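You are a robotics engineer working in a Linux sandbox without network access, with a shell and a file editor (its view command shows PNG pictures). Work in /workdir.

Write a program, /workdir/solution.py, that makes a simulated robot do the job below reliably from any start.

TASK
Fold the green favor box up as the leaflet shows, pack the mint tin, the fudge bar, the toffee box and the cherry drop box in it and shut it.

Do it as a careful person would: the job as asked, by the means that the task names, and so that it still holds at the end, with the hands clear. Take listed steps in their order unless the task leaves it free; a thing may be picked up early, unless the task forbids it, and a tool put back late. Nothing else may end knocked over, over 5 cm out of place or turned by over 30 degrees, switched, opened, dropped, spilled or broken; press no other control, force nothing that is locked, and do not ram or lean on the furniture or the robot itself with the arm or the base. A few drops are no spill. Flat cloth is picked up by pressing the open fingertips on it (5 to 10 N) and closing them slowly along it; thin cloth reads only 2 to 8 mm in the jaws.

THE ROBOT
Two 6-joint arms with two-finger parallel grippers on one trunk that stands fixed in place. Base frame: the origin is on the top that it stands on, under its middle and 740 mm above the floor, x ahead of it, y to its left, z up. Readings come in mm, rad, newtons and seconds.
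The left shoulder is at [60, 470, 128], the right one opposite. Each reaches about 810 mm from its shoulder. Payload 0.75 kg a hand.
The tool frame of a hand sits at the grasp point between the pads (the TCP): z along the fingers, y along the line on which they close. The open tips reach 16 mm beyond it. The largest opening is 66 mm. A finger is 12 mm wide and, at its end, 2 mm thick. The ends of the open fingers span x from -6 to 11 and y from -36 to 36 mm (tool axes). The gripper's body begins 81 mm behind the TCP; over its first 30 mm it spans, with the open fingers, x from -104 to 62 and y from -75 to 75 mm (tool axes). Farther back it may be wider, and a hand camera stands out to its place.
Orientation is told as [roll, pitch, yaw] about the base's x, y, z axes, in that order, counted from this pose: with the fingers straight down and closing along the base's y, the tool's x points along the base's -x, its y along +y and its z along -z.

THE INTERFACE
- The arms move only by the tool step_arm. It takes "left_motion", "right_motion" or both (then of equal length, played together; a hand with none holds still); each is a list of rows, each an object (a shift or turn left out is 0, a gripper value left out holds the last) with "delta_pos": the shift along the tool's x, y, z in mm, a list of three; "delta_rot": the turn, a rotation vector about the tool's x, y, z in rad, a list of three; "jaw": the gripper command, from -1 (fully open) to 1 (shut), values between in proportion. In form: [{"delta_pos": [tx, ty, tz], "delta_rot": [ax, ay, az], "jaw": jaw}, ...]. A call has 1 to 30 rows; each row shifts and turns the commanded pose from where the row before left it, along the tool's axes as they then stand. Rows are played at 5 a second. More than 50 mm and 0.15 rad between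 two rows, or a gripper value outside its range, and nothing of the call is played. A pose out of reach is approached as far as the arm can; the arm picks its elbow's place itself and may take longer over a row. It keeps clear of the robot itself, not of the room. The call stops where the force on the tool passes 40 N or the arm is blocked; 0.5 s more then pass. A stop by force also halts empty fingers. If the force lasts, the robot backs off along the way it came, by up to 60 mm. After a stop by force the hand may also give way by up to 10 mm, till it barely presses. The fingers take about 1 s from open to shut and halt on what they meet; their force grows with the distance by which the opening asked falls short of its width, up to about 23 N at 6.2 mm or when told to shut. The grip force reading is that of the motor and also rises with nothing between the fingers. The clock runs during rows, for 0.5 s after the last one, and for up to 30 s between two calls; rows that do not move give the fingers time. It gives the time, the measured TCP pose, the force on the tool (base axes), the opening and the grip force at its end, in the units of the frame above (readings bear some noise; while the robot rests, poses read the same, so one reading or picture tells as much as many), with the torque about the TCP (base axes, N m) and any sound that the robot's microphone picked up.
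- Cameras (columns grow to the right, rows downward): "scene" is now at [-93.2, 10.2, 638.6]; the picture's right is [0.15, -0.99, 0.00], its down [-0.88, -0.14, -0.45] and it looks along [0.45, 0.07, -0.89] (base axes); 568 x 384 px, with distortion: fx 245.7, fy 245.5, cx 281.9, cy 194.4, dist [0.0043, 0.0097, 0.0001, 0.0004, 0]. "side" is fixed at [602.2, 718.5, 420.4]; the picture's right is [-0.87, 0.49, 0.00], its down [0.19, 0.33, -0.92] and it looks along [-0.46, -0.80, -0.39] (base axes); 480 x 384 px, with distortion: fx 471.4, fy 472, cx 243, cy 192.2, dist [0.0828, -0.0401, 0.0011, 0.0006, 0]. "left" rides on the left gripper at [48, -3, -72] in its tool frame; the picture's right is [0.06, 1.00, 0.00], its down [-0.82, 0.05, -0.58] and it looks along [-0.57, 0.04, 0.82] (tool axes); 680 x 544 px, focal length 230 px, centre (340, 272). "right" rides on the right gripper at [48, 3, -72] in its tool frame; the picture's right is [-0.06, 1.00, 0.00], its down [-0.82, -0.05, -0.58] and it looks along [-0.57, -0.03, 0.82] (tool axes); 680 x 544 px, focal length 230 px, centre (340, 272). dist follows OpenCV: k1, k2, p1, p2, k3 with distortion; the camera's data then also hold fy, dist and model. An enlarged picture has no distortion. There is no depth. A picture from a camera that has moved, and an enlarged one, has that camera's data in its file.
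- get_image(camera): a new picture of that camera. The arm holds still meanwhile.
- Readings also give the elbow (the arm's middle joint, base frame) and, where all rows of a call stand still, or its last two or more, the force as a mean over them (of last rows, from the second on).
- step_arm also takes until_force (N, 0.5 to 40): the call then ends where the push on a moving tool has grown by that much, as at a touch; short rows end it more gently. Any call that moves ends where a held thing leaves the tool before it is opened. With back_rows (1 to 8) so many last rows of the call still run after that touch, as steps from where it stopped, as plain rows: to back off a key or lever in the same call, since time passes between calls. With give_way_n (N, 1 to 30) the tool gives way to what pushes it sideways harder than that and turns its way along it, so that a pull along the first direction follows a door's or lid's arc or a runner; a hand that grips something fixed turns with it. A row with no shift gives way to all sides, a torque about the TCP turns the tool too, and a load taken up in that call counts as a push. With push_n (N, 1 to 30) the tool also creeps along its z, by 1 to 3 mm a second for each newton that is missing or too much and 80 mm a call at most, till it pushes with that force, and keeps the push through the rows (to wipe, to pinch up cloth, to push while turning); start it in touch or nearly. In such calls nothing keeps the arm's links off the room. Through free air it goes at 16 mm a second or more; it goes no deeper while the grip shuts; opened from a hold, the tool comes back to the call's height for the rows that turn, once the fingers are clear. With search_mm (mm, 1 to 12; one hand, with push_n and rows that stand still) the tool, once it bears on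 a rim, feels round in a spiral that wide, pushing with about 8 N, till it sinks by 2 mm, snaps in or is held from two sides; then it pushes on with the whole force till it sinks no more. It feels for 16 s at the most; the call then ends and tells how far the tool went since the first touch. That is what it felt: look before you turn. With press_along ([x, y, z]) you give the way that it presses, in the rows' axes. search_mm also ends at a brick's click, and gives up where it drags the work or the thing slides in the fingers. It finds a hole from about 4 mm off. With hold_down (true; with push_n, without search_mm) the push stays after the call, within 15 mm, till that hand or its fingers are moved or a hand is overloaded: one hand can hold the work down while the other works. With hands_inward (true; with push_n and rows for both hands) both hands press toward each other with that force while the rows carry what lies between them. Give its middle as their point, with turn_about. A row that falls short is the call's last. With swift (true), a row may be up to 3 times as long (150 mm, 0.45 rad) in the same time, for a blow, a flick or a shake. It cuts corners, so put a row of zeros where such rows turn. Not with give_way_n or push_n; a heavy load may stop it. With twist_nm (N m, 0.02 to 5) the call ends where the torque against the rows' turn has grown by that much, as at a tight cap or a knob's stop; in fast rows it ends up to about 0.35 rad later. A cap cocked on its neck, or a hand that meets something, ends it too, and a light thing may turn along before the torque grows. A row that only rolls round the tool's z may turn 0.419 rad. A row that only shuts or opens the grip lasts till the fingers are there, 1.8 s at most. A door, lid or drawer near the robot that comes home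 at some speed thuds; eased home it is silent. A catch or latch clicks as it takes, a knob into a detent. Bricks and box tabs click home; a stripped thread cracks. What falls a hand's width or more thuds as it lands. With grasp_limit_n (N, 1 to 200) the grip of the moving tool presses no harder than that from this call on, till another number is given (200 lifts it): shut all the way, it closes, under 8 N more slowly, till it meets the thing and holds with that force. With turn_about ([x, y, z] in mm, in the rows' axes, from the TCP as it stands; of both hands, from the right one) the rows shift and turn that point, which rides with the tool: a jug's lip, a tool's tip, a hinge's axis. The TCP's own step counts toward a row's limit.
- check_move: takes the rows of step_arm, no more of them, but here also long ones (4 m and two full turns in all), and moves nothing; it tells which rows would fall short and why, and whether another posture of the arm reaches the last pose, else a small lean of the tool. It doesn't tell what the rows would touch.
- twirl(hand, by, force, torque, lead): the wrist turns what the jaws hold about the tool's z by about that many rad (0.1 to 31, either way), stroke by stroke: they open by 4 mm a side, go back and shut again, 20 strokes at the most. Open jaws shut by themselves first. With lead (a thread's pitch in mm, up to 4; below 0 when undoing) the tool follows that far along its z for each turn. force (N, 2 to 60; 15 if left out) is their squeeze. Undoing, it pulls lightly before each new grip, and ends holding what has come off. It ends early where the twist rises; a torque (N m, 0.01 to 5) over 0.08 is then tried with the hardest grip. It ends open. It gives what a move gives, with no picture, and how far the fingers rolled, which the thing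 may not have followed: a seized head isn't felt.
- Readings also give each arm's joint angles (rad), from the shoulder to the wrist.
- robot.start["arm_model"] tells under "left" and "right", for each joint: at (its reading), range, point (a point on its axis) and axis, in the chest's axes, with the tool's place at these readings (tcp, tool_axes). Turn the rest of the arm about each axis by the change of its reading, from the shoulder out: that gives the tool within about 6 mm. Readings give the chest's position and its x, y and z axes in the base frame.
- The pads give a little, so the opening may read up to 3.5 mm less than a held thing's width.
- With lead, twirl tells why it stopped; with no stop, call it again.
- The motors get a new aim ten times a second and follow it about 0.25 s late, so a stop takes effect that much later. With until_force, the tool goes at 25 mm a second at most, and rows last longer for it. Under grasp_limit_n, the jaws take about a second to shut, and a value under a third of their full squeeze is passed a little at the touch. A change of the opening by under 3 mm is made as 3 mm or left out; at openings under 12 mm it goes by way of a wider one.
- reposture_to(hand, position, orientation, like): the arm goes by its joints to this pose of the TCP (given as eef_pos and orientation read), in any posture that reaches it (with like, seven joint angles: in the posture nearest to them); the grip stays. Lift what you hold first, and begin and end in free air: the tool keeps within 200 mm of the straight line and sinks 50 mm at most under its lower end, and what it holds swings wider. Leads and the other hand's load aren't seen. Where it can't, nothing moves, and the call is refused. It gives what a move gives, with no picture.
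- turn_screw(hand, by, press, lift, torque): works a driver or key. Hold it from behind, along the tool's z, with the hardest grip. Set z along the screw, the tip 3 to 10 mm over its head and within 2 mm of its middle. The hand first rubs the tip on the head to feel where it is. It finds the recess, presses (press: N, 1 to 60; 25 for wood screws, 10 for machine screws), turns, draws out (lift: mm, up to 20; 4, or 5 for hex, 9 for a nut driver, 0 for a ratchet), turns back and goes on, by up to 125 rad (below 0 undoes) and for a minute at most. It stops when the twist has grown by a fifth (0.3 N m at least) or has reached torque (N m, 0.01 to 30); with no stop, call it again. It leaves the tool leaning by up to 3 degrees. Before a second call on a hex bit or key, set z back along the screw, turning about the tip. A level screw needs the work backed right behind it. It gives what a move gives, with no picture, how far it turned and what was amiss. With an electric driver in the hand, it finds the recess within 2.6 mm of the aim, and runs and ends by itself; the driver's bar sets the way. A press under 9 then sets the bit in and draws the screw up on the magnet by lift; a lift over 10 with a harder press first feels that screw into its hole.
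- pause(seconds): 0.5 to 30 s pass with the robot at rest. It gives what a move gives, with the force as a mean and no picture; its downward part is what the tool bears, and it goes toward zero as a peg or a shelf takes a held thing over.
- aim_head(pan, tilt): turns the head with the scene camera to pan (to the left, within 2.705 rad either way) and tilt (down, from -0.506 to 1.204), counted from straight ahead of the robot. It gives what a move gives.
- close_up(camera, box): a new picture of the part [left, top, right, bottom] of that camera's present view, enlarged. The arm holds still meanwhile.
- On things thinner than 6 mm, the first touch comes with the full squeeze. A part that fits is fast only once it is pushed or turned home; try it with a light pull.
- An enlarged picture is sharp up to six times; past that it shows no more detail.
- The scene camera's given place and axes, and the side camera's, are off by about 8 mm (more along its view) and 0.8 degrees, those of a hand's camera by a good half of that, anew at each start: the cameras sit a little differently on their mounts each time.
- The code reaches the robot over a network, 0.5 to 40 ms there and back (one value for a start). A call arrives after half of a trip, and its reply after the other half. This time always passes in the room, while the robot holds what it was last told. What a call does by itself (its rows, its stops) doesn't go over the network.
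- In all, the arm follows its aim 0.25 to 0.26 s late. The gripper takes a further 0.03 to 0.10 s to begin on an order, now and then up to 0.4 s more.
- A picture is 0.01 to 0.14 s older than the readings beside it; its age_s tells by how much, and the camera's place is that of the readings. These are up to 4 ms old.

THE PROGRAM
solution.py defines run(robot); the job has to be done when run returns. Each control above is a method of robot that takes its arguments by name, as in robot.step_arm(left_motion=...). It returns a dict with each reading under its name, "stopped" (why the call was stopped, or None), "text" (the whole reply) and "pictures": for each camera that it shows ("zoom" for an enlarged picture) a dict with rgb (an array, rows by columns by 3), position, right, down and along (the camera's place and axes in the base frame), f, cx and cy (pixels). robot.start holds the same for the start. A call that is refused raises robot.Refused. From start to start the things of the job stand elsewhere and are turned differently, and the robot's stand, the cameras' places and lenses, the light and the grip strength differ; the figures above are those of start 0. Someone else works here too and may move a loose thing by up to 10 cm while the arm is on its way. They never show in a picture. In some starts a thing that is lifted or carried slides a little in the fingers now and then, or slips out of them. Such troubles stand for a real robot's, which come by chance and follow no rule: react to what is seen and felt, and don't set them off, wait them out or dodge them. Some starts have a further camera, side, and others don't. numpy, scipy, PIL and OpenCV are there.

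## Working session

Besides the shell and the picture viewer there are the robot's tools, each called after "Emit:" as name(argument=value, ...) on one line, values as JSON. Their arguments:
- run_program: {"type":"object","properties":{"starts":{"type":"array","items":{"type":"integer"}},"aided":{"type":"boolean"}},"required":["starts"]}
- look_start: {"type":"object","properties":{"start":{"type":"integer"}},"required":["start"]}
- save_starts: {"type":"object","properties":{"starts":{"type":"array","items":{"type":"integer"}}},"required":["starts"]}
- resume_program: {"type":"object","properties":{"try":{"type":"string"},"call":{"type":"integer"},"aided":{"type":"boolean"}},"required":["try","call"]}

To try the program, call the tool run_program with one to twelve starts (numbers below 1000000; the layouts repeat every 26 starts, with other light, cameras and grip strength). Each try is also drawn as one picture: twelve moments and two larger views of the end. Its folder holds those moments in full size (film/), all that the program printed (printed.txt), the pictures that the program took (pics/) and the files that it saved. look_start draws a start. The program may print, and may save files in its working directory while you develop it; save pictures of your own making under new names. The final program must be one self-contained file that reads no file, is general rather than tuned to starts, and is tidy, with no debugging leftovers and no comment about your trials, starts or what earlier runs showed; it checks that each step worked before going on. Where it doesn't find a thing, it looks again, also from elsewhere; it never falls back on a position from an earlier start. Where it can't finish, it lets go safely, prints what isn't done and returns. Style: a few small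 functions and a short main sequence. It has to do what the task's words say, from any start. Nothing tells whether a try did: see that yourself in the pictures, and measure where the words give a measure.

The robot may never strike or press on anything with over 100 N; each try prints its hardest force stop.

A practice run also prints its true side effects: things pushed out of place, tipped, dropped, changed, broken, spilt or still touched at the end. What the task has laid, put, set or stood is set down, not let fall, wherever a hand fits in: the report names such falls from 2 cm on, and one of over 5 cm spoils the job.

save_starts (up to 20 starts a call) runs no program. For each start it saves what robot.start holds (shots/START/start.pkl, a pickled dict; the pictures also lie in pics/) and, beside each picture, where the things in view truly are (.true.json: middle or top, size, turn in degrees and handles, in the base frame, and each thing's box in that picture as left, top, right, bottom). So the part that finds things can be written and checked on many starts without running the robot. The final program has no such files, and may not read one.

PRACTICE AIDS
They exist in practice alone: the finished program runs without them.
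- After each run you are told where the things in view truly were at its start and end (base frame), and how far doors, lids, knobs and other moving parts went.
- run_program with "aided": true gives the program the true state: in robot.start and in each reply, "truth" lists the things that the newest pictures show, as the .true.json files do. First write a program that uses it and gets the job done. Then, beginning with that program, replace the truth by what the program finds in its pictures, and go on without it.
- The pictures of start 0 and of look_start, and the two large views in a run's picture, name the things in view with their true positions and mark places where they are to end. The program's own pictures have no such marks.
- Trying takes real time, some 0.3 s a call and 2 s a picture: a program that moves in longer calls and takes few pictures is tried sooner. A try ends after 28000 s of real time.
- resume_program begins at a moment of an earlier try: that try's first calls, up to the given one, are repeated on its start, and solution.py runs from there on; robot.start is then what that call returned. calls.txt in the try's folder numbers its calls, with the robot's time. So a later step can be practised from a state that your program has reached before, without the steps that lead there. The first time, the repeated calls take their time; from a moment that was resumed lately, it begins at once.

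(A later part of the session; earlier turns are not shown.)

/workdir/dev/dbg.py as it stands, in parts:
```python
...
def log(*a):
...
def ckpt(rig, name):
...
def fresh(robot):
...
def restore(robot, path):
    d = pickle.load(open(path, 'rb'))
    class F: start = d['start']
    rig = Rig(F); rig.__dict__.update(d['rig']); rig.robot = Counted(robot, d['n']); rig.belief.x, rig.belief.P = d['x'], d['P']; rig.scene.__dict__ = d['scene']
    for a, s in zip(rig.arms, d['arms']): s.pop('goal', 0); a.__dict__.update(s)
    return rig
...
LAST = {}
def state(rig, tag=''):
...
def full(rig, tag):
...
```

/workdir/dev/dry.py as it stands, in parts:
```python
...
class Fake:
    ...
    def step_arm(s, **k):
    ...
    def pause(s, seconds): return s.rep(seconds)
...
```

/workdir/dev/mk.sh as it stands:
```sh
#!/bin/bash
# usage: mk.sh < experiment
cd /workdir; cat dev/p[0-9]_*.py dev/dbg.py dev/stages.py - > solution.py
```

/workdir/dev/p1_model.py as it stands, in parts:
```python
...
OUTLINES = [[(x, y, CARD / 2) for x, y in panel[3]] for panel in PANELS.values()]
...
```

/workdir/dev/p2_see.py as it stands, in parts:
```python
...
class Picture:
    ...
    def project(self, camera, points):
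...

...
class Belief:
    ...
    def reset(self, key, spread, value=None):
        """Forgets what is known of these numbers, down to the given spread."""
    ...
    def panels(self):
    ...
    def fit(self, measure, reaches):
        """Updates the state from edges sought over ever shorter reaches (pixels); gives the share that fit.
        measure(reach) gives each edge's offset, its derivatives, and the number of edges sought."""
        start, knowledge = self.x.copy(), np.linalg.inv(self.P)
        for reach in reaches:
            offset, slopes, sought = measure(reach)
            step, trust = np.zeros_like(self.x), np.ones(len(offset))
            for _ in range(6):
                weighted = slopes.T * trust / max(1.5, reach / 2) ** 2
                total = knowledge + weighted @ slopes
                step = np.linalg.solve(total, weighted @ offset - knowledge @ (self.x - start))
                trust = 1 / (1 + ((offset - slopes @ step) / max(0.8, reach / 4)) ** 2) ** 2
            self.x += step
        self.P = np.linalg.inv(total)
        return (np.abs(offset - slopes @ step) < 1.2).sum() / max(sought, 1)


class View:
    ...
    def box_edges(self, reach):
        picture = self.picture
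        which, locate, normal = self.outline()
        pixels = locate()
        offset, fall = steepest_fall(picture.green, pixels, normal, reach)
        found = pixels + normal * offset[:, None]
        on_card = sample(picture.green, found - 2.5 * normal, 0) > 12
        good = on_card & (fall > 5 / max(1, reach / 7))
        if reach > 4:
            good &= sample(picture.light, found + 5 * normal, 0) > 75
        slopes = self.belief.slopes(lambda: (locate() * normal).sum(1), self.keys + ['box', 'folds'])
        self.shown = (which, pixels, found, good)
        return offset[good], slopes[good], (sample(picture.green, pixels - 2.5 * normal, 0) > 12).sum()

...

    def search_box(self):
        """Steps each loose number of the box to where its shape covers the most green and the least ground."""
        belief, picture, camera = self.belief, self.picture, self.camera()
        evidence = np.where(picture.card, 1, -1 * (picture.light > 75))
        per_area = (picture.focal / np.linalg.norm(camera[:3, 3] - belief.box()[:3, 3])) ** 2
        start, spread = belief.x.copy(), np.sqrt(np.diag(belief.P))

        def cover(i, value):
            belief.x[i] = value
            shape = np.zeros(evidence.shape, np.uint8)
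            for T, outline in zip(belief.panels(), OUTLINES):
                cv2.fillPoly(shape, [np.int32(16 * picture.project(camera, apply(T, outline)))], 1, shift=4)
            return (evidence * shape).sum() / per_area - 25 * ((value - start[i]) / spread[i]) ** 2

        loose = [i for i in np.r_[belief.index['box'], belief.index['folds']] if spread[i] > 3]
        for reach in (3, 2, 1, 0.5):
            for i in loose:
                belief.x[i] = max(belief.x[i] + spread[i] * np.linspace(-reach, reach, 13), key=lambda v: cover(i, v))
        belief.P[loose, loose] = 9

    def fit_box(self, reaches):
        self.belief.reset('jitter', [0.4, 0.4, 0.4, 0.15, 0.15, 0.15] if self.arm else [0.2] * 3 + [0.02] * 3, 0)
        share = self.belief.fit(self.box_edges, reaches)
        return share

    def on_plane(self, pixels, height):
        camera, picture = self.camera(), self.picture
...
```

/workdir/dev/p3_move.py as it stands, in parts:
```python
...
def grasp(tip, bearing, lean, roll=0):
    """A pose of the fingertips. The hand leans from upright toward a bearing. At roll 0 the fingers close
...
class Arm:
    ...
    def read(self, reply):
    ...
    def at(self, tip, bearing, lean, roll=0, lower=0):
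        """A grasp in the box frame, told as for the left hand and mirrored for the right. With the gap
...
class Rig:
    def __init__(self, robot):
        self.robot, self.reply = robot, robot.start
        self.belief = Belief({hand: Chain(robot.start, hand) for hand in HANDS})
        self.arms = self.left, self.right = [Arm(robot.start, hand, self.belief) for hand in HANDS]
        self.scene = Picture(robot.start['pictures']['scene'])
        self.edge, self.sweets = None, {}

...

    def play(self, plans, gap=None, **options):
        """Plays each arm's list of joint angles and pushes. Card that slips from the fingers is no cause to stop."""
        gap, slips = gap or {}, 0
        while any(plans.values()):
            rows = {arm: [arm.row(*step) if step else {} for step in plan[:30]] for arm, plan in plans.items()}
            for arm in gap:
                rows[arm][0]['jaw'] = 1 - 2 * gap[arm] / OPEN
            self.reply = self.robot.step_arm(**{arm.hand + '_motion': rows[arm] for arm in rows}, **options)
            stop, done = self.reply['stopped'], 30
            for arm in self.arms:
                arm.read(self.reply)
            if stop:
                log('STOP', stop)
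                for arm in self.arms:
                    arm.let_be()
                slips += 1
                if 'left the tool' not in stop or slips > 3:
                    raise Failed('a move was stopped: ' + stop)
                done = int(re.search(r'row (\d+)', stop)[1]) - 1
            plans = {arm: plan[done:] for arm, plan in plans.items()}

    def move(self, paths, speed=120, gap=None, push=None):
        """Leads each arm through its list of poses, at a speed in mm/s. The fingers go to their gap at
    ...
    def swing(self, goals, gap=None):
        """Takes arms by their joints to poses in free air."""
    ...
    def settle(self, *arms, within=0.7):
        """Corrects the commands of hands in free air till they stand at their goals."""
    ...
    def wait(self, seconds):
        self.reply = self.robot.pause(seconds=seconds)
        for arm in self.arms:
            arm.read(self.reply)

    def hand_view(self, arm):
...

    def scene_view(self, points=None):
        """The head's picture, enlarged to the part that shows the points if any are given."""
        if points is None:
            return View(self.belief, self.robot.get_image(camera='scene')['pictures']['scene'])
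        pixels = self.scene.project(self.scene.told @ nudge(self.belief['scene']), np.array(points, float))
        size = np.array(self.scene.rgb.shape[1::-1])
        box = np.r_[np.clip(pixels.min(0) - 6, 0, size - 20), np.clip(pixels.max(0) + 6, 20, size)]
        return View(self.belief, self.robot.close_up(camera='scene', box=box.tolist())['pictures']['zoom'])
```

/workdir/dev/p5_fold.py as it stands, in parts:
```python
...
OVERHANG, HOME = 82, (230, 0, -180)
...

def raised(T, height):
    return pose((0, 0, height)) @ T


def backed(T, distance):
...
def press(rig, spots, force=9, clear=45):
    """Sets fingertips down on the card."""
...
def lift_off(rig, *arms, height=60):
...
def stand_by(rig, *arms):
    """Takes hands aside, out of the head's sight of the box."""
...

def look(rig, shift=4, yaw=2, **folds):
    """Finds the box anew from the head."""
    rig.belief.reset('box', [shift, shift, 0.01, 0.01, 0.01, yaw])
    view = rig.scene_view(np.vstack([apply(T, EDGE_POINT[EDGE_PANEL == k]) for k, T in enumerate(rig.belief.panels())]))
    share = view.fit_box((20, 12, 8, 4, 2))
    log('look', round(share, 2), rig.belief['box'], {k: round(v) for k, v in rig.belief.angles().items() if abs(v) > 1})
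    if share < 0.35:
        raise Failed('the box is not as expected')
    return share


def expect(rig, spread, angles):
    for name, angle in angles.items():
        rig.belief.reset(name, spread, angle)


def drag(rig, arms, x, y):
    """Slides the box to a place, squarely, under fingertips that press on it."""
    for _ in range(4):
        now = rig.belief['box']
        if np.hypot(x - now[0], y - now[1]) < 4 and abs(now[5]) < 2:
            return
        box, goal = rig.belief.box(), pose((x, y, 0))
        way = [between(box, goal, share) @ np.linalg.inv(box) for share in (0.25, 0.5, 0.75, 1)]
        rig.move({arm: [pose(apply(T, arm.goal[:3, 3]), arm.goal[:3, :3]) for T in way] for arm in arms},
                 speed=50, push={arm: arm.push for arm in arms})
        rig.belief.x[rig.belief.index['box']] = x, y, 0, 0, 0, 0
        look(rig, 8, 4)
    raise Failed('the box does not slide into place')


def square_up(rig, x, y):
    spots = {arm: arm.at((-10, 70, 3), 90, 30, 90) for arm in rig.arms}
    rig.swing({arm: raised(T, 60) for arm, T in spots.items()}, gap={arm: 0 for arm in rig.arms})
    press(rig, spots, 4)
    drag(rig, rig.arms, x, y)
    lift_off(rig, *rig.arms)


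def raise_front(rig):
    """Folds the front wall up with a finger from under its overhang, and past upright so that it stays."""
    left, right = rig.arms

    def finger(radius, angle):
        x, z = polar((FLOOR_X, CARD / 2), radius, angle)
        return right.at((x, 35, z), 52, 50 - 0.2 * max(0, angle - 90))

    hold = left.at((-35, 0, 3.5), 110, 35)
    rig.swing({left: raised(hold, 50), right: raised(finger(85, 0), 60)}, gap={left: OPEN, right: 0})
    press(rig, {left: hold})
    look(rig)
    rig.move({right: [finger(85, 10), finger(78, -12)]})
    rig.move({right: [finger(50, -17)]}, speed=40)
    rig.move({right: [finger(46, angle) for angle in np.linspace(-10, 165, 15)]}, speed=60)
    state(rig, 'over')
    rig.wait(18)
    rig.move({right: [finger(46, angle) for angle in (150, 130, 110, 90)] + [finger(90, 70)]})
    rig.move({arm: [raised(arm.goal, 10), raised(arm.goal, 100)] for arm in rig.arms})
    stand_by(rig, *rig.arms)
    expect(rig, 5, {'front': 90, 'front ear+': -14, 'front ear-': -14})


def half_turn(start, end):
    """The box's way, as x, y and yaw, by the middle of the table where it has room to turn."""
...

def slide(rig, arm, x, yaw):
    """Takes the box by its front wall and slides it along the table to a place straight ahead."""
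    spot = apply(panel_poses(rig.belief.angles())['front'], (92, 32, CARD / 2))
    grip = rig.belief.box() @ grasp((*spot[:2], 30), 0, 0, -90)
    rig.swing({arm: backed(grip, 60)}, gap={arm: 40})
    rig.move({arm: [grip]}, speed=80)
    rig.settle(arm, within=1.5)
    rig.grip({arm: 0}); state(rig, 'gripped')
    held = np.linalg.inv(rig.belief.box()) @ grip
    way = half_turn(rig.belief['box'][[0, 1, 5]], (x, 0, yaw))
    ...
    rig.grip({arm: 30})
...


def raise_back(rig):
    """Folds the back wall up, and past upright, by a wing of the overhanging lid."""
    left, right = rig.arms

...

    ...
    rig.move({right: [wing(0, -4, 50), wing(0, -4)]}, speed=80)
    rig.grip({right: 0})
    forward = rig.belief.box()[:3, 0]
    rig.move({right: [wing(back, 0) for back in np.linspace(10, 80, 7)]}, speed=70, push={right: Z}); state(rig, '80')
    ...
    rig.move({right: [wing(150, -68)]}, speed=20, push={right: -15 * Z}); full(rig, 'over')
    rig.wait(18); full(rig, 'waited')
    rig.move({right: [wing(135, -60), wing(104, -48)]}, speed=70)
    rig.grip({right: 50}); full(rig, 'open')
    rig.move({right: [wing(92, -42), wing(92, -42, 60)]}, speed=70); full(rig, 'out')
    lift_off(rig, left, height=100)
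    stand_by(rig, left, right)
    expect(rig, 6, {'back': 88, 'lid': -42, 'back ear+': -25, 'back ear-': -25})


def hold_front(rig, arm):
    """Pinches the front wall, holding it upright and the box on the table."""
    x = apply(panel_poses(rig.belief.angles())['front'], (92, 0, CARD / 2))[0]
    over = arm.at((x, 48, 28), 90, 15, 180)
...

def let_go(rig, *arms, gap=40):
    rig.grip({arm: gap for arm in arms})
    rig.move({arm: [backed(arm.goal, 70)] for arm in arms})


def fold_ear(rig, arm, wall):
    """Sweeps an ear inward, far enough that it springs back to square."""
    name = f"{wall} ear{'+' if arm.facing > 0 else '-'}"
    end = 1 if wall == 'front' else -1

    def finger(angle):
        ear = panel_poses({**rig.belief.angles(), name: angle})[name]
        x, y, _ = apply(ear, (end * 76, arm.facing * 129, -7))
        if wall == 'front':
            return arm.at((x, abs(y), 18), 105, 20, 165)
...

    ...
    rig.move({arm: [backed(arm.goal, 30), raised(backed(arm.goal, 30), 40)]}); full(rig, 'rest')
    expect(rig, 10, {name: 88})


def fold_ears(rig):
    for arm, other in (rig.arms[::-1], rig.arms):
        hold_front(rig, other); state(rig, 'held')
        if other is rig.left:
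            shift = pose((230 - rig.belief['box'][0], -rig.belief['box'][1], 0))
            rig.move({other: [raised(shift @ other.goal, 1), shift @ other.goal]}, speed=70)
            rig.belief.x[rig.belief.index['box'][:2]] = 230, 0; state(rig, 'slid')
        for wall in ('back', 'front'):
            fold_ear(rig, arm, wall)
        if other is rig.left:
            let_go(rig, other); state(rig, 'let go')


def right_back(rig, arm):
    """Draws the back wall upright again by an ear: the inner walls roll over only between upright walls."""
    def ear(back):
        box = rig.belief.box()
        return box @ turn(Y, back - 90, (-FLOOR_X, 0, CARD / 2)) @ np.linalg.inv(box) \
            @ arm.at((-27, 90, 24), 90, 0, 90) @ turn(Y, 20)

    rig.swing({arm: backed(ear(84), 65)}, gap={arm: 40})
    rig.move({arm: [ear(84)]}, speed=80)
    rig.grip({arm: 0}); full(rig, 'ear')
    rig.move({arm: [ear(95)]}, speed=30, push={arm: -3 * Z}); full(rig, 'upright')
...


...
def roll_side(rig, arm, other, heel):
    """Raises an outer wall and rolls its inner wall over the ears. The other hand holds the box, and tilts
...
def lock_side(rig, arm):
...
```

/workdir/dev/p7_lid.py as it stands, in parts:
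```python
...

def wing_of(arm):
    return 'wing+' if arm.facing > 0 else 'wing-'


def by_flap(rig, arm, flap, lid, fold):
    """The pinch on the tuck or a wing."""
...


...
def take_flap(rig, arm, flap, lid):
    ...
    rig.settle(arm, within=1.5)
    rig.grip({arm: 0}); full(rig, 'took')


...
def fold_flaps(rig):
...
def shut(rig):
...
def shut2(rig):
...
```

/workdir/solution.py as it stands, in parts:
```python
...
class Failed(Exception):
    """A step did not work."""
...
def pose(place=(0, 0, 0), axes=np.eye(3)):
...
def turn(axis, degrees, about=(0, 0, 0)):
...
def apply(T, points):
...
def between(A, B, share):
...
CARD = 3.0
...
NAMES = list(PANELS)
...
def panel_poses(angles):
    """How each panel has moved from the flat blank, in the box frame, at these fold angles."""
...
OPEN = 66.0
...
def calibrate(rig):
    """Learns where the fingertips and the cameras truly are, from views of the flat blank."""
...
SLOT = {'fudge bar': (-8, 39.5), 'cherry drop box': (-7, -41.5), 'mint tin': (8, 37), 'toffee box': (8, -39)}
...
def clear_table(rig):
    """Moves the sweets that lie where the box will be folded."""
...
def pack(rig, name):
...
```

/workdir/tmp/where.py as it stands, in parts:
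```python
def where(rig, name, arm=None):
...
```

View /workdir/tmp/v.png

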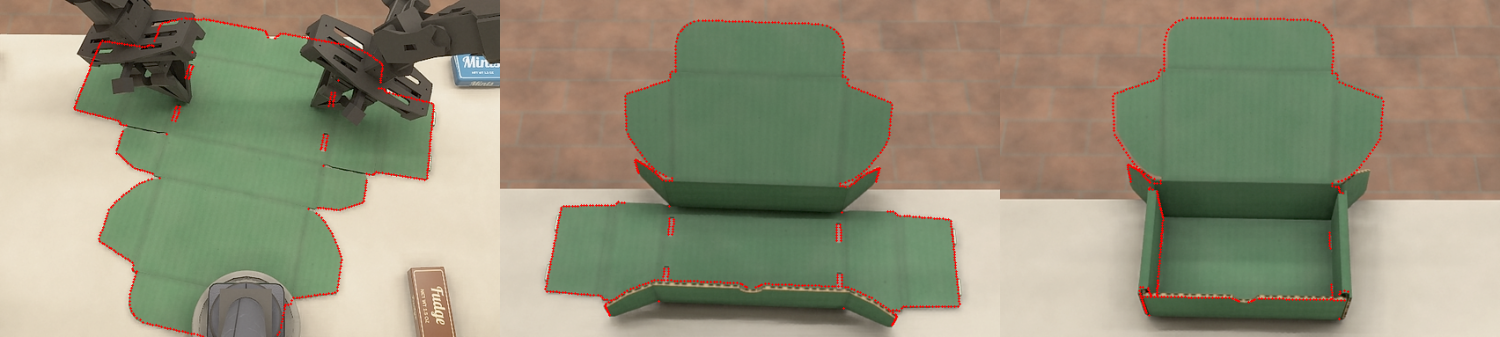

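```bash
cd /workdir; cp -r dev /tmp/dev_bak1; python3 - <<'E'
p='dev/p2_see.py'; s=open(p).read()
a=s.index("    def search_box(self):"); b=s.index("    def fit_box(self, reaches):")
s=s[:a]+'''    def search_box(self):
        """Steps each loose number of the box to where its shape covers the most green and the least ground.
        Gives how much of the green in sight that explains."""
        belief, picture, camera = self.belief, self.picture, self.camera()
        evidence = np.where(picture.card, 1, -1 * (picture.light > 75))
        doubt = 25 * (picture.focal / np.linalg.norm(camera[:3, 3] - belief.box()[:3, 3])) ** 2
        start, spread = belief.x.copy(), np.sqrt(np.diag(belief.P))

        def cover():
            shape = np.zeros(evidence.shape, np.uint8)
            for T, outline in zip(belief.panels(), OUTLINES):
                cv2.fillPoly(shape, [np.int32(16 * picture.project(camera, apply(T, outline)))], 1, shift=4)
            return (evidence * shape).sum()

        def merit(i, value):
            belief.x[i] = value
            return cover() - doubt * abs(value - start[i]) / spread[i]

        loose = [i for i in np.r_[belief.index['box'], belief.index['folds']] if spread[i] > 3]
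        for reach in (3, 2, 1, 0.5, 0.2):
            for i in loose:
                belief.x[i] = max(belief.x[i] + spread[i] * np.linspace(-reach, reach, 13), key=lambda v: merit(i, v))
        belief.P[loose, loose] = 9
        return cover() / max(picture.card.sum(), 1)

'''+s[b:]
s=s.replace('''        share = self.belief.fit(self.box_edges, reaches)
        return share
''','''        return self.belief.fit(self.box_edges, reaches)
''')
s=s.replace("        self.shown = (which, pixels, found, good)\n","")
s=s.replace("        which, locate, normal = self.outline()\n        pixels","        _, locate, normal = self.outline()\n        pixels")
open(p,'w').write(s)

p='dev/p3_move.py'; s=open(p).read()
s=s.replace("def scene_view(self, points=None):","def scene_view(self, points=None, margin=6):").replace("pixels.min(0) - 6","pixels.min(0) - margin").replace("pixels.max(0) + 6","pixels.max(0) + margin")
s=s.replace("self.edge, self.sweets = None, {}","self.edge, self.sweets, self.clicks = None, {}, 0")
s=s.replace('''            stop, done = self.reply['stopped'], 30
            for arm in self.arms:
                arm.read(self.reply)
''','''            stop, done = self.reply['stopped'], 30
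''').replace("self.reply = self.robot.step_arm(**{arm.hand + '_motion': rows[arm] for arm in rows}, **options)","self.note(self.robot.step_arm(**{arm.hand + '_motion': rows[arm] for arm in rows}, **options))")
s=s.replace('''        self.reply = self.robot.pause(seconds=seconds)
        for arm in self.arms:
            arm.read(self.reply)
''','''        self.note(self.robot.pause(seconds=seconds))
''')
s=s.replace('''    def play(self, plans''','''    def note(self, reply):
        self.reply = reply
        self.clicks += reply['text'].count('click')
        for arm in self.arms:
            arm.read(reply)

    def play(self, plans''')
open(p,'w').write(s)

p='dev/p5_fold.py'; s=open(p).read()
a=s.index("def look(rig"); b=s.index("def square_up")
s=s[:a]+'''def expect(rig, spread, angles):
    for name, angle in angles.items():
        rig.belief.reset(name, spread, angle)


def look(rig, *guesses, spread=10):
    """Finds the box anew from the head, folded about as in the one of these guesses that fits best."""
    belief = rig.belief
    before = belief.x.copy(), belief.P.copy()
    extent = [apply(belief.box() @ T, outline) for guess in guesses or [{}]
              for T, outline in zip(panel_poses({**belief.angles(), **guess}).values(), OUTLINES)]
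    for shift, yaw, margin in ((10, 5, 12), (40, 15, 60)):
        view, fits = rig.scene_view(np.vstack(extent), margin), []
        for guess in guesses or [{}]:
            belief.x, belief.P = (part.copy() for part in before)
            belief.reset('box', [shift, shift, 0.01, 0.01, 0.01, yaw])
            expect(rig, spread, guess)
            fits.append((view.search_box(), belief.x, belief.P))
        match, belief.x, belief.P = max(fits, key=lambda fit: fit[0])
        if match > 0.8:
            share = view.fit_box((8, 4, 2))
            log('look', [round(f[0], 3) for f in fits], round(share, 2), belief['box'][[0, 1, 5]], {k: round(v) for k, v in belief.angles().items() if any(k in g for g in guesses)})
            return belief.angles()
        log('look BAD', [round(f[0], 3) for f in fits])
    belief.x, belief.P = before
    raise Failed('the box is not as expected')


def near(rig, x, yaw, within):
    """Whether the box stands straight ahead at this distance and bearing."""
    return (np.abs(rig.belief['box'][[0, 1, 5]] - (x, 0, yaw)) < np.multiply(within, (1, 2, 0.8))).all()


def pinch(rig, *arms):
    rig.grip({arm: 0 for arm in arms}); log('pinch', [arm.gap for arm in arms])
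    if min(arm.gap for arm in arms) < 1:
        raise Failed('the fingers missed the card')


'''+s[b:]
a=s.index("def square_up"); b=s.index("def raise_front")
s=s[:a]+'''def square_up(rig):
    """Slides the flat blank under the fingertips till its front wall hangs squarely over the far edge."""
    spots = {arm: arm.at((-10, 115, 3), 90, 30, 90) for arm in rig.arms}
    rig.swing({arm: raised(T, 60) for arm, T in spots.items()}, gap={arm: 0 for arm in rig.arms})
    press(rig, spots, 4)
    for _ in range(4):
        look(rig)
        if near(rig, rig.edge - OVERHANG, 0, 4):
            break
        box, goal = rig.belief.box(), pose((rig.edge - OVERHANG, 0, 0))
        way = [between(box, goal, share) @ np.linalg.inv(box) for share in (0.25, 0.5, 0.75, 1)]
        rig.move({arm: [pose(apply(T, arm.goal[:3, 3]), arm.goal[:3, :3]) for T in way] for arm in rig.arms},
                 speed=50, push={arm: arm.push for arm in rig.arms})
        rig.belief.x[rig.belief.index['box']] = rig.edge - OVERHANG, 0, 0, 0, 0, 0
    lift_off(rig, *rig.arms)


def is_square(rig):
    look(rig)
    return near(rig, rig.edge - OVERHANG, 0, 5)


'''+s[b:]
s=s.replace('''    rig.move({arm: [raised(arm.goal, 10), raised(arm.goal, 100)] for arm in rig.arms})
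    stand_by(rig, *rig.arms)
    expect(rig, 5, {'front': 90, 'front ear+': -14, 'front ear-': -14})
''','''    lift_off(rig, left, right, height=90)


def front_stands(rig):
    return look(rig, *({'front': wall, 'front ear+': ear, 'front ear-': ear} for wall, ear in ((90, -20), (45, 0), (0, 0))))['front'] > 78
''')
a=s.index("def slide(rig"); b=s.index("def raise_back")
s=s[:a]+'''def turn_round(rig):
    """Takes the box by its front wall and slides it round, till its lid hangs over the far edge."""
    arm, goal = rig.left, (rig.edge - OVERHANG - 4, 0, -180)
    spot = apply(panel_poses(rig.belief.angles())['front'], (92, 32, CARD / 2))
    grip = rig.belief.box() @ grasp((*spot[:2], 30), 0, 0, -90)
    rig.swing({arm: backed(grip, 60)}, gap={arm: 40})
    rig.move({arm: [grip]}, speed=80)
    rig.settle(arm, within=1.5)
    pinch(rig, arm); state(rig, 'gripped')
    held = np.linalg.inv(rig.belief.box()) @ grip
    way = half_turn(rig.belief['box'][[0, 1, 5]], goal)
    rig.move({arm: [pose((x, y, 1)) @ turn(Z, yaw) @ held for x, y, yaw in way]}, speed=70)
    rig.belief.x[rig.belief.index['box'][[0, 1, 5]]] = goal
    let_go(rig, arm, gap=30)


def is_turned(rig):
    look(rig)
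    return near(rig, rig.edge - OVERHANG - 4, -180, 10)


'''+s[b:]
s=s.replace('''    rig.grip({right: 0})
    forward''','''    pinch(rig, right)
    forward''')
s=s.replace('''    rig.wait(18); full(rig, 'waited')
''','''    for _ in range(6):
        rig.settle(right, within=3)
        rig.wait(2.5); state(rig, 'waiting')
    full(rig, 'waited')
''')
s=s.replace('''    lift_off(rig, left, height=100)
    stand_by(rig, left, right)
    expect(rig, 6, {'back': 88, 'lid': -42, 'back ear+': -25, 'back ear-': -25})
''','''    lift_off(rig, left, height=100)


def back_stands(rig):
    guesses = ({'back': wall, 'lid': lid, 'back ear+': ear, 'back ear-': ear}
               for wall, lid, ear in ((90, -42, -30), (45, 0, 0), (0, 0, 0)))
    return look(rig, *guesses)['back'] > 75
''')
a=s.index("def fold_ears(rig):"); b=s.index("def right_back")
s=s[:a]+'''def fold_ears(rig):
    """Draws the box back from the edge and folds the ears that are still out."""
    for arm, other in (rig.arms[::-1], rig.arms):
        hold_front(rig, other); state(rig, 'held')
        shift = pose((*(HOME[:2] - rig.belief['box'][:2]), 0))
        if np.linalg.norm(shift[:3, 3]) > 10:
            rig.move({other: [raised(shift @ other.goal, 1), shift @ other.goal]}, speed=70)
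            rig.belief.x[rig.belief.index['box'][:2]] = HOME[:2]; state(rig, 'slid')
        for wall in ('back', 'front'):
            if rig.belief[own(arm, wall + ' ear')] < 45:
                fold_ear(rig, arm, wall)
        let_go(rig, other); state(rig, 'let go')


def ears_are_in(rig):
    ears = {name: 88 for name in NAMES if 'ear' in name}
    look(rig, {'back': 84, 'lid': -42})
    angles = look(rig, ears, spread=50)
    expect(rig, 3, {name: 88 for name in ears if angles[name] > 45})
    return min(angles[name] for name in ears) > 45


'''+s[b:]
s=s.replace('''    name = f"{wall} ear{'+' if arm.facing > 0 else '-'}"
''','''    name = own(arm, wall + ' ear')
''')
s=s.replace("    expect(rig, 10, {name: 88})","    expect(rig, 3, {name: 88})")
s=s.replace('''def raised(T, height):''','''def own(arm, panel):
    """The name of that one of a pair of panels which lies on an arm's side."""
    return panel + ('+' if arm.facing > 0 else '-')


def raised(T, height):''')
s=s.replace('''def expect(rig, spread''','''def let_go(rig, *arms, gap=40):
    rig.grip({arm: gap for arm in arms})
    rig.move({arm: [backed(arm.goal, 70)] for arm in arms})


def retreat(rig):
    """Frees the hands, wherever they are, and takes them aside."""
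    for arm in rig.arms:
        if arm.goal[2, 3] < 80 or arm.push.any():
            let_go(rig, arm, gap=min(arm.gap + 20, OPEN))
    stand_by(rig, *rig.arms)


def expect(rig, spread''')
a=s.rindex("def let_go(rig"); b=s.index("def fold_ear(rig")
s=s[:a]+s[b:]
s+='''

def fold_sides(rig):
    left, right = rig.arms
    hold_front(rig, right)
    right_back(rig, left)
    roll_side(rig, left, right, 205)
    lock_side(rig, left)
    let_go(rig, right)
    roll_side(rig, right, left, 95)
    lock_side(rig, right)
    let_go(rig, left, right, gap=30)


def sides_are_locked(rig):
    def side(mark, *angles):
        return {panel + mark: angle for panel, angle in zip(('outer', 'top', 'inner'), angles)}

    states = ((89.5, 81, 98), (45, 45, 45), (0, 0, 0))
    angles = look(rig, *({**side('+', *a), **side('-', *b)} for a in states for b in states), spread=3)
    log('clicks', rig.clicks)
    return min(angles['outer+'], angles['outer-']) > 80
'''
open(p,'w').write(s)
p='dev/p7_lid.py'; s=open(p).read()
a=s.index("def wing_of"); b=s.index("def by_flap")
s=s[:a]+s[b:]
import re
s=re.sub(r"wing_of\((\w+)\)", r"own(\1, 'wing')", s)
s=s.replace("rig.grip({arm: 0}); full(rig, 'took')","pinch(rig, arm); full(rig, 'took')")
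open(p,'w').write(s)
p='dev/dbg.py'; s=open(p).read()
s=s.replace("rig = Rig(F); rig.__dict__","rig = Rig(F); rig.__dict__")
open(p,'w').write(s)
E
cat > dev/stages.py <<'E'
def carry_out(rig, act, is_done):
    for _ in range(3):
        try:
            act(rig)
        except Failed as trouble:
            log('TROUBLE', trouble)
        retreat(rig)
        if is_done(rig):
            return
        log('NOT DONE', act.__name__)
        if STRICT: break
    raise Failed(act.__name__)
STRICT = True
def stages(rig):
    L, R = rig.arms
    def cal(): calibrate(rig); stand_by(rig, L, R)
    def clear(): clear_table(rig)
    def square(): carry_out(rig, square_up, is_square)
    def front(): carry_out(rig, raise_front, front_stands)
    def turned(): carry_out(rig, turn_round, is_turned)
    def back(): carry_out(rig, raise_back, back_stands)
    def ears(): carry_out(rig, fold_ears, ears_are_in)
    def sides(): carry_out(rig, fold_sides, sides_are_locked)
    def packed():
        for name in SLOT: pack(rig, name)
        look(rig, {'lid': -41, 'tuck': 0, 'wing+': 0, 'wing-': 0}, spread=6)
    def flaps(): fold_flaps(rig)
    def wings(): shut(rig)
    def done(): shut2(rig); stand_by(rig, L, R); rig.wait(20); look(rig, {'lid': 90, 'tuck': 88, 'wing+': 88, 'wing-': 88})
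    return [cal, clear, square, front, turned, back, ears, sides, packed, flaps, wings, done]
def go(rig, first='cal', last='done'):
    S = stages(rig); names = [f.__name__ for f in S]
    for f in S[names.index(first):names.index(last) + 1]:
        f(); full(rig, '## ' + f.__name__); ckpt(rig, f.__name__)
    log('   ALL', {k: int(round(v)) for k, v in LAST.items() if np.ndim(v) == 0 and abs(v) > 2})
E
dev/mk.sh <<'E'
def experiment(robot):
    go(fresh(robot))
E
python3 -m pyflakes solution.py 2>/dev/null | head; python3 -c "import ast;ast.parse(open('solution.py').read())"
```

```text
(no output)
```

Emit:
run_program(starts=[0,4,20], aided=true)

```text
start 0: the program ran to its end; ended at 800 s after 688 calls; force stops 0; side effects: none; picture: runs/052_start0/film.png
truly, at the start (base frame, mm): green favor box middle [226.0, 27.0, 2.0], turned 99.0 degrees; mint tin middle [181.0, -317.0, 9.0], turned -153.0 degrees; green favor box inside top [222.0, 26.0, 3.0], turned 99.0 degrees; fudge bar middle [175.0, -209.0, 9.0], turned -44.0 degrees; toffee box middle [221.0, 351.0, 9.0], turned 131.0 degrees; cherry drop box middle [89.0, 242.0, 9.0], turned -93.0 degrees; green favor box left front ear middle [322.0, -72.0, 2.0], turned to -0.0 degrees (shut 90.0, open 0.0); green favor box left outer wall middle [245.0, -92.0, 2.0], turned to -0.0 degrees (shut 90.0, open 0.0); green favor box left wall top middle [250.0, -121.0, 2.0], turned to 0.0 degrees (shut 90.0, open 0.0); green favor box left inner wall middle [254.0, -150.0, 2.0], turned to 0.0 degrees (shut 90.0, open 0.0); green favor box front wall middle [305.0, 40.0, 2.0], turned to 0.0 degrees (shut 90.0, open 0.0); green favor box right front ear middle [286.0, 152.0,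 2.0], turned to -0.0 degrees (shut 90.0, open 0.0); green favor box left back ear middle [166.0, -98.0, 2.0], turned to 0.0 degrees (shut 90.0, open 0.0); green favor box right inner wall middle [197.0, 204.0, 2.0], turned to 0.0 degrees (shut 90.0, open 0.0); green favor box right wall top middle [202.0, 175.0, 2.0], turned to 0.0 degrees (shut 90.0, open 0.0); green favor box back wall middle [146.0, 14.0, 2.0], turned to -0.0 degrees (shut 90.0, open 0.0)
truly, at the end (base frame, mm): green favor box middle [240.0, -1.0, 2.0], turned -96.0 degrees; mint tin middle [223.0, -41.0, 12.0], turned 83.0 degrees; fudge bar middle [271.0, -46.0, 12.0], turned -96.0 degrees; toffee box middle [235.0, 41.0, 12.0], turned 84.0 degrees; cherry drop box middle [278.0, 38.0, 12.0], turned 84.0 degrees; green favor box left wall top middle [249.0, 88.0, 55.0], turned to 82.1 degrees (shut 90.0, open 0.0); green favor box right wall top middle [231.0, -91.0, 55.0], turned to 81.4 degrees (shut 90.0, open 0.0); green favor box right back ear middle [260.0, -94.0, 26.0], turned to 89.5 degrees (shut 90.0, open 0.0); green favor box left outer wall middle [250.0, 92.0, 28.0], turned to 89.5 degrees (shut 90.0, open 0.0); green favor box right outer wall middle [230.0, -94.0, 28.0], turned to 89.5 degrees (shut 90.0, open 0.0); green favor box left inner wall middle [249.0, 84.0, 29.0], turned to 97.1 degrees (shut 90.0, open 0.0); green favor box right inner wall middle [231.0, -87.0, 30.0], turned to 97.8 degrees (shut 90.0, open 0.0); green favor box left lid wing middle [249.0, 80.0, 33.0], turned to 88.8 degrees (shut 90.0, open 0.0); green favor box right lid wing middle [231.0, -83.0, 33.0], turned to 88.8 degrees (shut 90.0, open 0.0); green favor box left front ear middle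 [219.0, 91.0, 27.0], turned to 89.5 degrees (shut 90.0, open 0.0); green favor box right front ear middle [200.0, -88.0, 27.0], turned to 89.5 degrees (shut 90.0, open 0.0)
truly, parts that move: green favor box left front ear turns from 90 (shut) to 0 (open) degrees: -0 at the start, -11.7 to 153.6 on the way, 89.5 at the end; green favor box left outer wall turns from 90 (shut) to 0 (open) degrees: -0 at the start, -0 to 90.5 on the way, 89.5 at the end; green favor box left wall top turns from 90 (shut) to 0 (open) degrees: 0 at the start, 0 to 99.2 on the way, 82.1 at the end; green favor box left inner wall turns from 90 (shut) to 0 (open) degrees: 0 at the start, 0 to 108.7 on the way, 97.1 at the end; green favor box front wall turns from 90 (shut) to 0 (open) degrees: 0 at the start, 0 to 140.3 on the way, 89 at the end; green favor box right front ear turns from 90 (shut) to 0 (open) degrees: -0 at the start, -11.7 to 158.8 on the way, 89.5 at the end; green favor box left back ear turns from 90 (shut) to 0 (open) degrees: 0 at the start, -44.2 to 148.4 on the way, 89.5 at the end; green favor box right inner wall turns from 90 (shut) to 0 (open) degrees: 0 at the start, 0 to 107.8 on the way, 97.8 at the end

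start 4: the program ran to its end; ended at 354 s after 257 calls; force stops 0; side effects: none; picture: runs/052_start4/film.png
truly, at the start (base frame, mm): green favor box middle [177.0, -7.0, 2.0], turned 73.0 degrees; mint tin middle [242.0, -267.0, 9.0], turned 24.0 degrees; green favor box inside top [173.0, -6.0, 3.0], turned 73.0 degrees; fudge bar middle [23.0, -182.0, 9.0], turned -178.0 degrees; toffee box middle [217.0, 301.0, 9.0], turned 11.0 degrees; cherry drop box middle [103.0, 346.0, 9.0], turned 11.0 degrees; green favor box left front ear middle [220.0, -138.0, 2.0], turned to -0.0 degrees (shut 90.0, open 0.0); green favor box front wall middle [254.0, -30.0, 2.0], turned to 0.0 degrees (shut 90.0, open 0.0); green favor box left outer wall middle [142.0, -122.0, 2.0], turned to -0.0 degrees (shut 90.0, open 0.0); green favor box left wall top middle [134.0, -150.0, 2.0], turned to 0.0 degrees (shut 90.0, open 0.0); green favor box right front ear middle [285.0, 79.0, 2.0], turned to -0.0 degrees (shut 90.0, open 0.0); green favor box right inner wall middle [228.0, 165.0, 2.0], turned to 0.0 degrees (shut 90.0, open 0.0); green favor box left inner wall middle [126.0, -178.0, 2.0], turned to 0.0 degrees (shut 90.0, open 0.0); green favor box right wall top middle [220.0, 137.0, 2.0], turned to 0.0 degrees (shut 90.0, open 0.0); green favor box right outer wall middle [211.0, 108.0, 2.0], turned to -0.0 degrees (shut 90.0, open 0.0); green favor box left back ear middle [68.0, -93.0, 2.0], turned to 0.0 degrees (shut 90.0, open 0.0)
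truly, at the end (base frame, mm): green favor box middle [237.0, -1.0, 2.0], turned -92.0 degrees; mint tin middle [299.0, -272.0, 9.0], turned -89.0 degrees; green favor box inside top [241.0, -1.0, 3.0], turned -92.0 degrees; fudge bar middle [23.0, -182.0, 9.0], turned -178.0 degrees; toffee box middle [300.0, 338.0, 9.0], turned 91.0 degrees; cherry drop box middle [103.0, 346.0, 9.0], turned 11.0 degrees; green favor box right lid wing middle [338.0, -107.0, 84.0], turned to -1.1 degrees (shut 90.0, open 0.0); green favor box left inner wall middle [245.0, 178.0, 2.0], turned to -0.0 degrees (shut 90.0, open 0.0); green favor box right inner wall middle [229.0, -180.0, 2.0], turned to -0.0 degrees (shut 90.0, open 0.0); green favor box left lid wing middle [346.0, 95.0, 84.0], turned to -1.4 degrees (shut 90.0, open 0.0); green favor box left wall top middle [243.0, 149.0, 2.0], turned to 0.3 degrees (shut 90.0, open 0.0); green favor box right wall top middle [230.0, -151.0, 2.0], turned to 0.3 degrees (shut 90.0, open 0.0); green favor box right back ear middle [305.0, -111.0, 24.0], turned to -43.6 degrees (shut 90.0, open 0.0); green favor box left back ear middle [275.0, 89.0, 29.0], turned to 86.4 degrees (shut 90.0, open 0.0); green favor box left outer wall middle [242.0, 119.0, 2.0], turned to 0.4 degrees (shut 90.0, open 0.0); green favor box right outer wall middle [232.0, -121.0, 2.0], turned to 0.4 degrees (shut 90.0, open 0.0)
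truly, parts that move: green favor box left front ear turns from 90 (shut) to 0 (open) degrees: -0 at the start, -37.3 to 155.5 on the way, 90.8 at the end; green favor box front wall turns from 90 (shut) to 0 (open) degrees: 0 at the start, 0 to 149 on the way, 85.2 at the end; green favor box left outer wall turns from 90 (shut) to 0 (open) degrees: -0 at the start, -0 to 0.5 on the way, 0.4 at the end; green favor box left wall top turns from 90 (shut) to 0 (open) degrees: 0 at the start, 0 to 0.4 on the way, 0.3 at the end; green favor box right front ear turns from 90 (shut) to 0 (open) degrees: -0 at the start, -37.3 to 161.4 on the way, 94.3 at the end; green favor box right inner wall turns from 90 (shut) to 0 (open) degrees: 0 at the start, 0 to 0 on the way, -0 at the end; green favor box left inner wall turns from 90 (shut) to 0 (open) degrees: 0 at the start, 0 to 0 on the way, -0 at the end; green favor box right wall top turns from 90 (shut) to 0 (open) degrees: 0 at the start, 0 to 0.3 on the way, 0.3 at the end

start 20: the program ran to its end; ended at 733 s after 626 calls; force stops 0; side effects: none; picture: runs/052_start20/film.png
truly, at the start (base frame, mm): green favor box middle [162.0, 11.0, 2.0], turned 81.0 degrees; mint tin middle [122.0, -286.0, 9.0], turned -12.0 degrees; green favor box inside top [158.0, 11.0, 3.0], turned 81.0 degrees; fudge bar middle [245.0, -244.0, 9.0], turned -134.0 degrees; toffee box middle [2.0, 231.0, 9.0], turned -23.0 degrees; cherry drop box middle [134.0, 340.0, 9.0], turned -162.0 degrees; green favor box right front ear middle [258.0, 110.0, 2.0], turned to -0.0 degrees (shut 90.0, open 0.0); green favor box front wall middle [241.0, -2.0, 2.0], turned to 0.0 degrees (shut 90.0, open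 0.0); green favor box left front ear middle [222.0, -114.0, 2.0], turned to -0.0 degrees (shut 90.0, open 0.0); green favor box right inner wall middle [190.0, 188.0, 2.0], turned to 0.0 degrees (shut 90.0, open 0.0); green favor box right wall top middle [186.0, 159.0, 2.0], turned to 0.0 degrees (shut 90.0, open 0.0); green favor box right outer wall middle [181.0, 129.0, 2.0], turned to -0.0 degrees (shut 90.0, open 0.0); green favor box left outer wall middle [143.0, -108.0, 2.0], turned to -0.0 degrees (shut 90.0, open 0.0); green favor box left wall top middle [139.0, -137.0, 2.0], turned to 0.0 degrees (shut 90.0, open 0.0); green favor box left inner wall middle [134.0, -166.0, 2.0], turned to 0.0 degrees (shut 90.0, open 0.0); green favor box back wall middle [82.0, 23.0, 2.0], turned to -0.0 degrees (shut 90.0, open 0.0)
truly, at the end (base frame, mm): green favor box middle [232.0, 9.0, 2.0], turned -95.0 degrees; mint tin middle [217.0, -30.0, 12.0], turned -95.0 degrees; fudge bar middle [263.0, -35.0, 12.0], turned 85.0 degrees; toffee box middle [222.0, 53.0, 12.0], turned 83.0 degrees; cherry drop box middle [269.0, 49.0, 12.0], turned -95.0 degrees; green favor box left wall top middle [239.0, 99.0, 55.0], turned to 79.8 degrees (shut 90.0, open 0.0); green favor box left outer wall middle [240.0, 102.0, 28.0], turned to 89.5 degrees (shut 90.0, open 0.0); green favor box right wall top middle [224.0, -81.0, 55.0], turned to 80.1 degrees (shut 90.0, open 0.0); green favor box left inner wall middle [239.0, 95.0, 30.0], turned to 99.4 degrees (shut 90.0, open 0.0); green favor box left lid wing middle [239.0, 91.0, 33.0], turned to 88.8 degrees (shut 90.0, open 0.0); green favor box left front ear middle [206.0, 102.0, 29.0], turned to 89.4 degrees (shut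 90.0, open 0.0); green favor box right back ear middle [254.0, -83.0, 26.0], turned to 89.5 degrees (shut 90.0, open 0.0); green favor box right outer wall middle [224.0, -84.0, 28.0], turned to 89.5 degrees (shut 90.0, open 0.0); green favor box right inner wall middle [225.0, -77.0, 30.0], turned to 99.0 degrees (shut 90.0, open 0.0); green favor box right lid wing middle [225.0, -73.0, 33.0], turned to 88.8 degrees (shut 90.0, open 0.0); green favor box right front ear middle [191.0, -78.0, 29.0], turned to 89.5 degrees (shut 90.0, open 0.0)
truly, parts that move: green favor box right front ear turns from 90 (shut) to 0 (open) degrees: -0 at the start, -61.8 to 155.7 on the way, 89.5 at the end; green favor box front wall turns from 90 (shut) to 0 (open) degrees: 0 at the start, 0 to 155.8 on the way, 83.1 at the end; green favor box left front ear turns from 90 (shut) to 0 (open) degrees: -0 at the start, -61.8 to 156.8 on the way, 89.4 at the end; green favor box right inner wall turns from 90 (shut) to 0 (open) degrees: 0 at the start, 0 to 109.3 on the way, 99 at the end; green favor box right wall top turns from 90 (shut) to 0 (open) degrees: 0 at the start, 0 to 99.2 on the way, 80.1 at the end; green favor box right outer wall turns from 90 (shut) to 0 (open) degrees: -0 at the start, -0 to 90.5 on the way, 89.5 at the end; green favor box left outer wall turns from 90 (shut) to 0 (open) degrees: -0 at the start, -0 to 90.5 on the way, 89.5 at the end; green favor box left wall top turns from 90 (shut) to 0 (open) degrees: 0 at the start, 0 to 99.3 on the way, 79.8 at the end
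```

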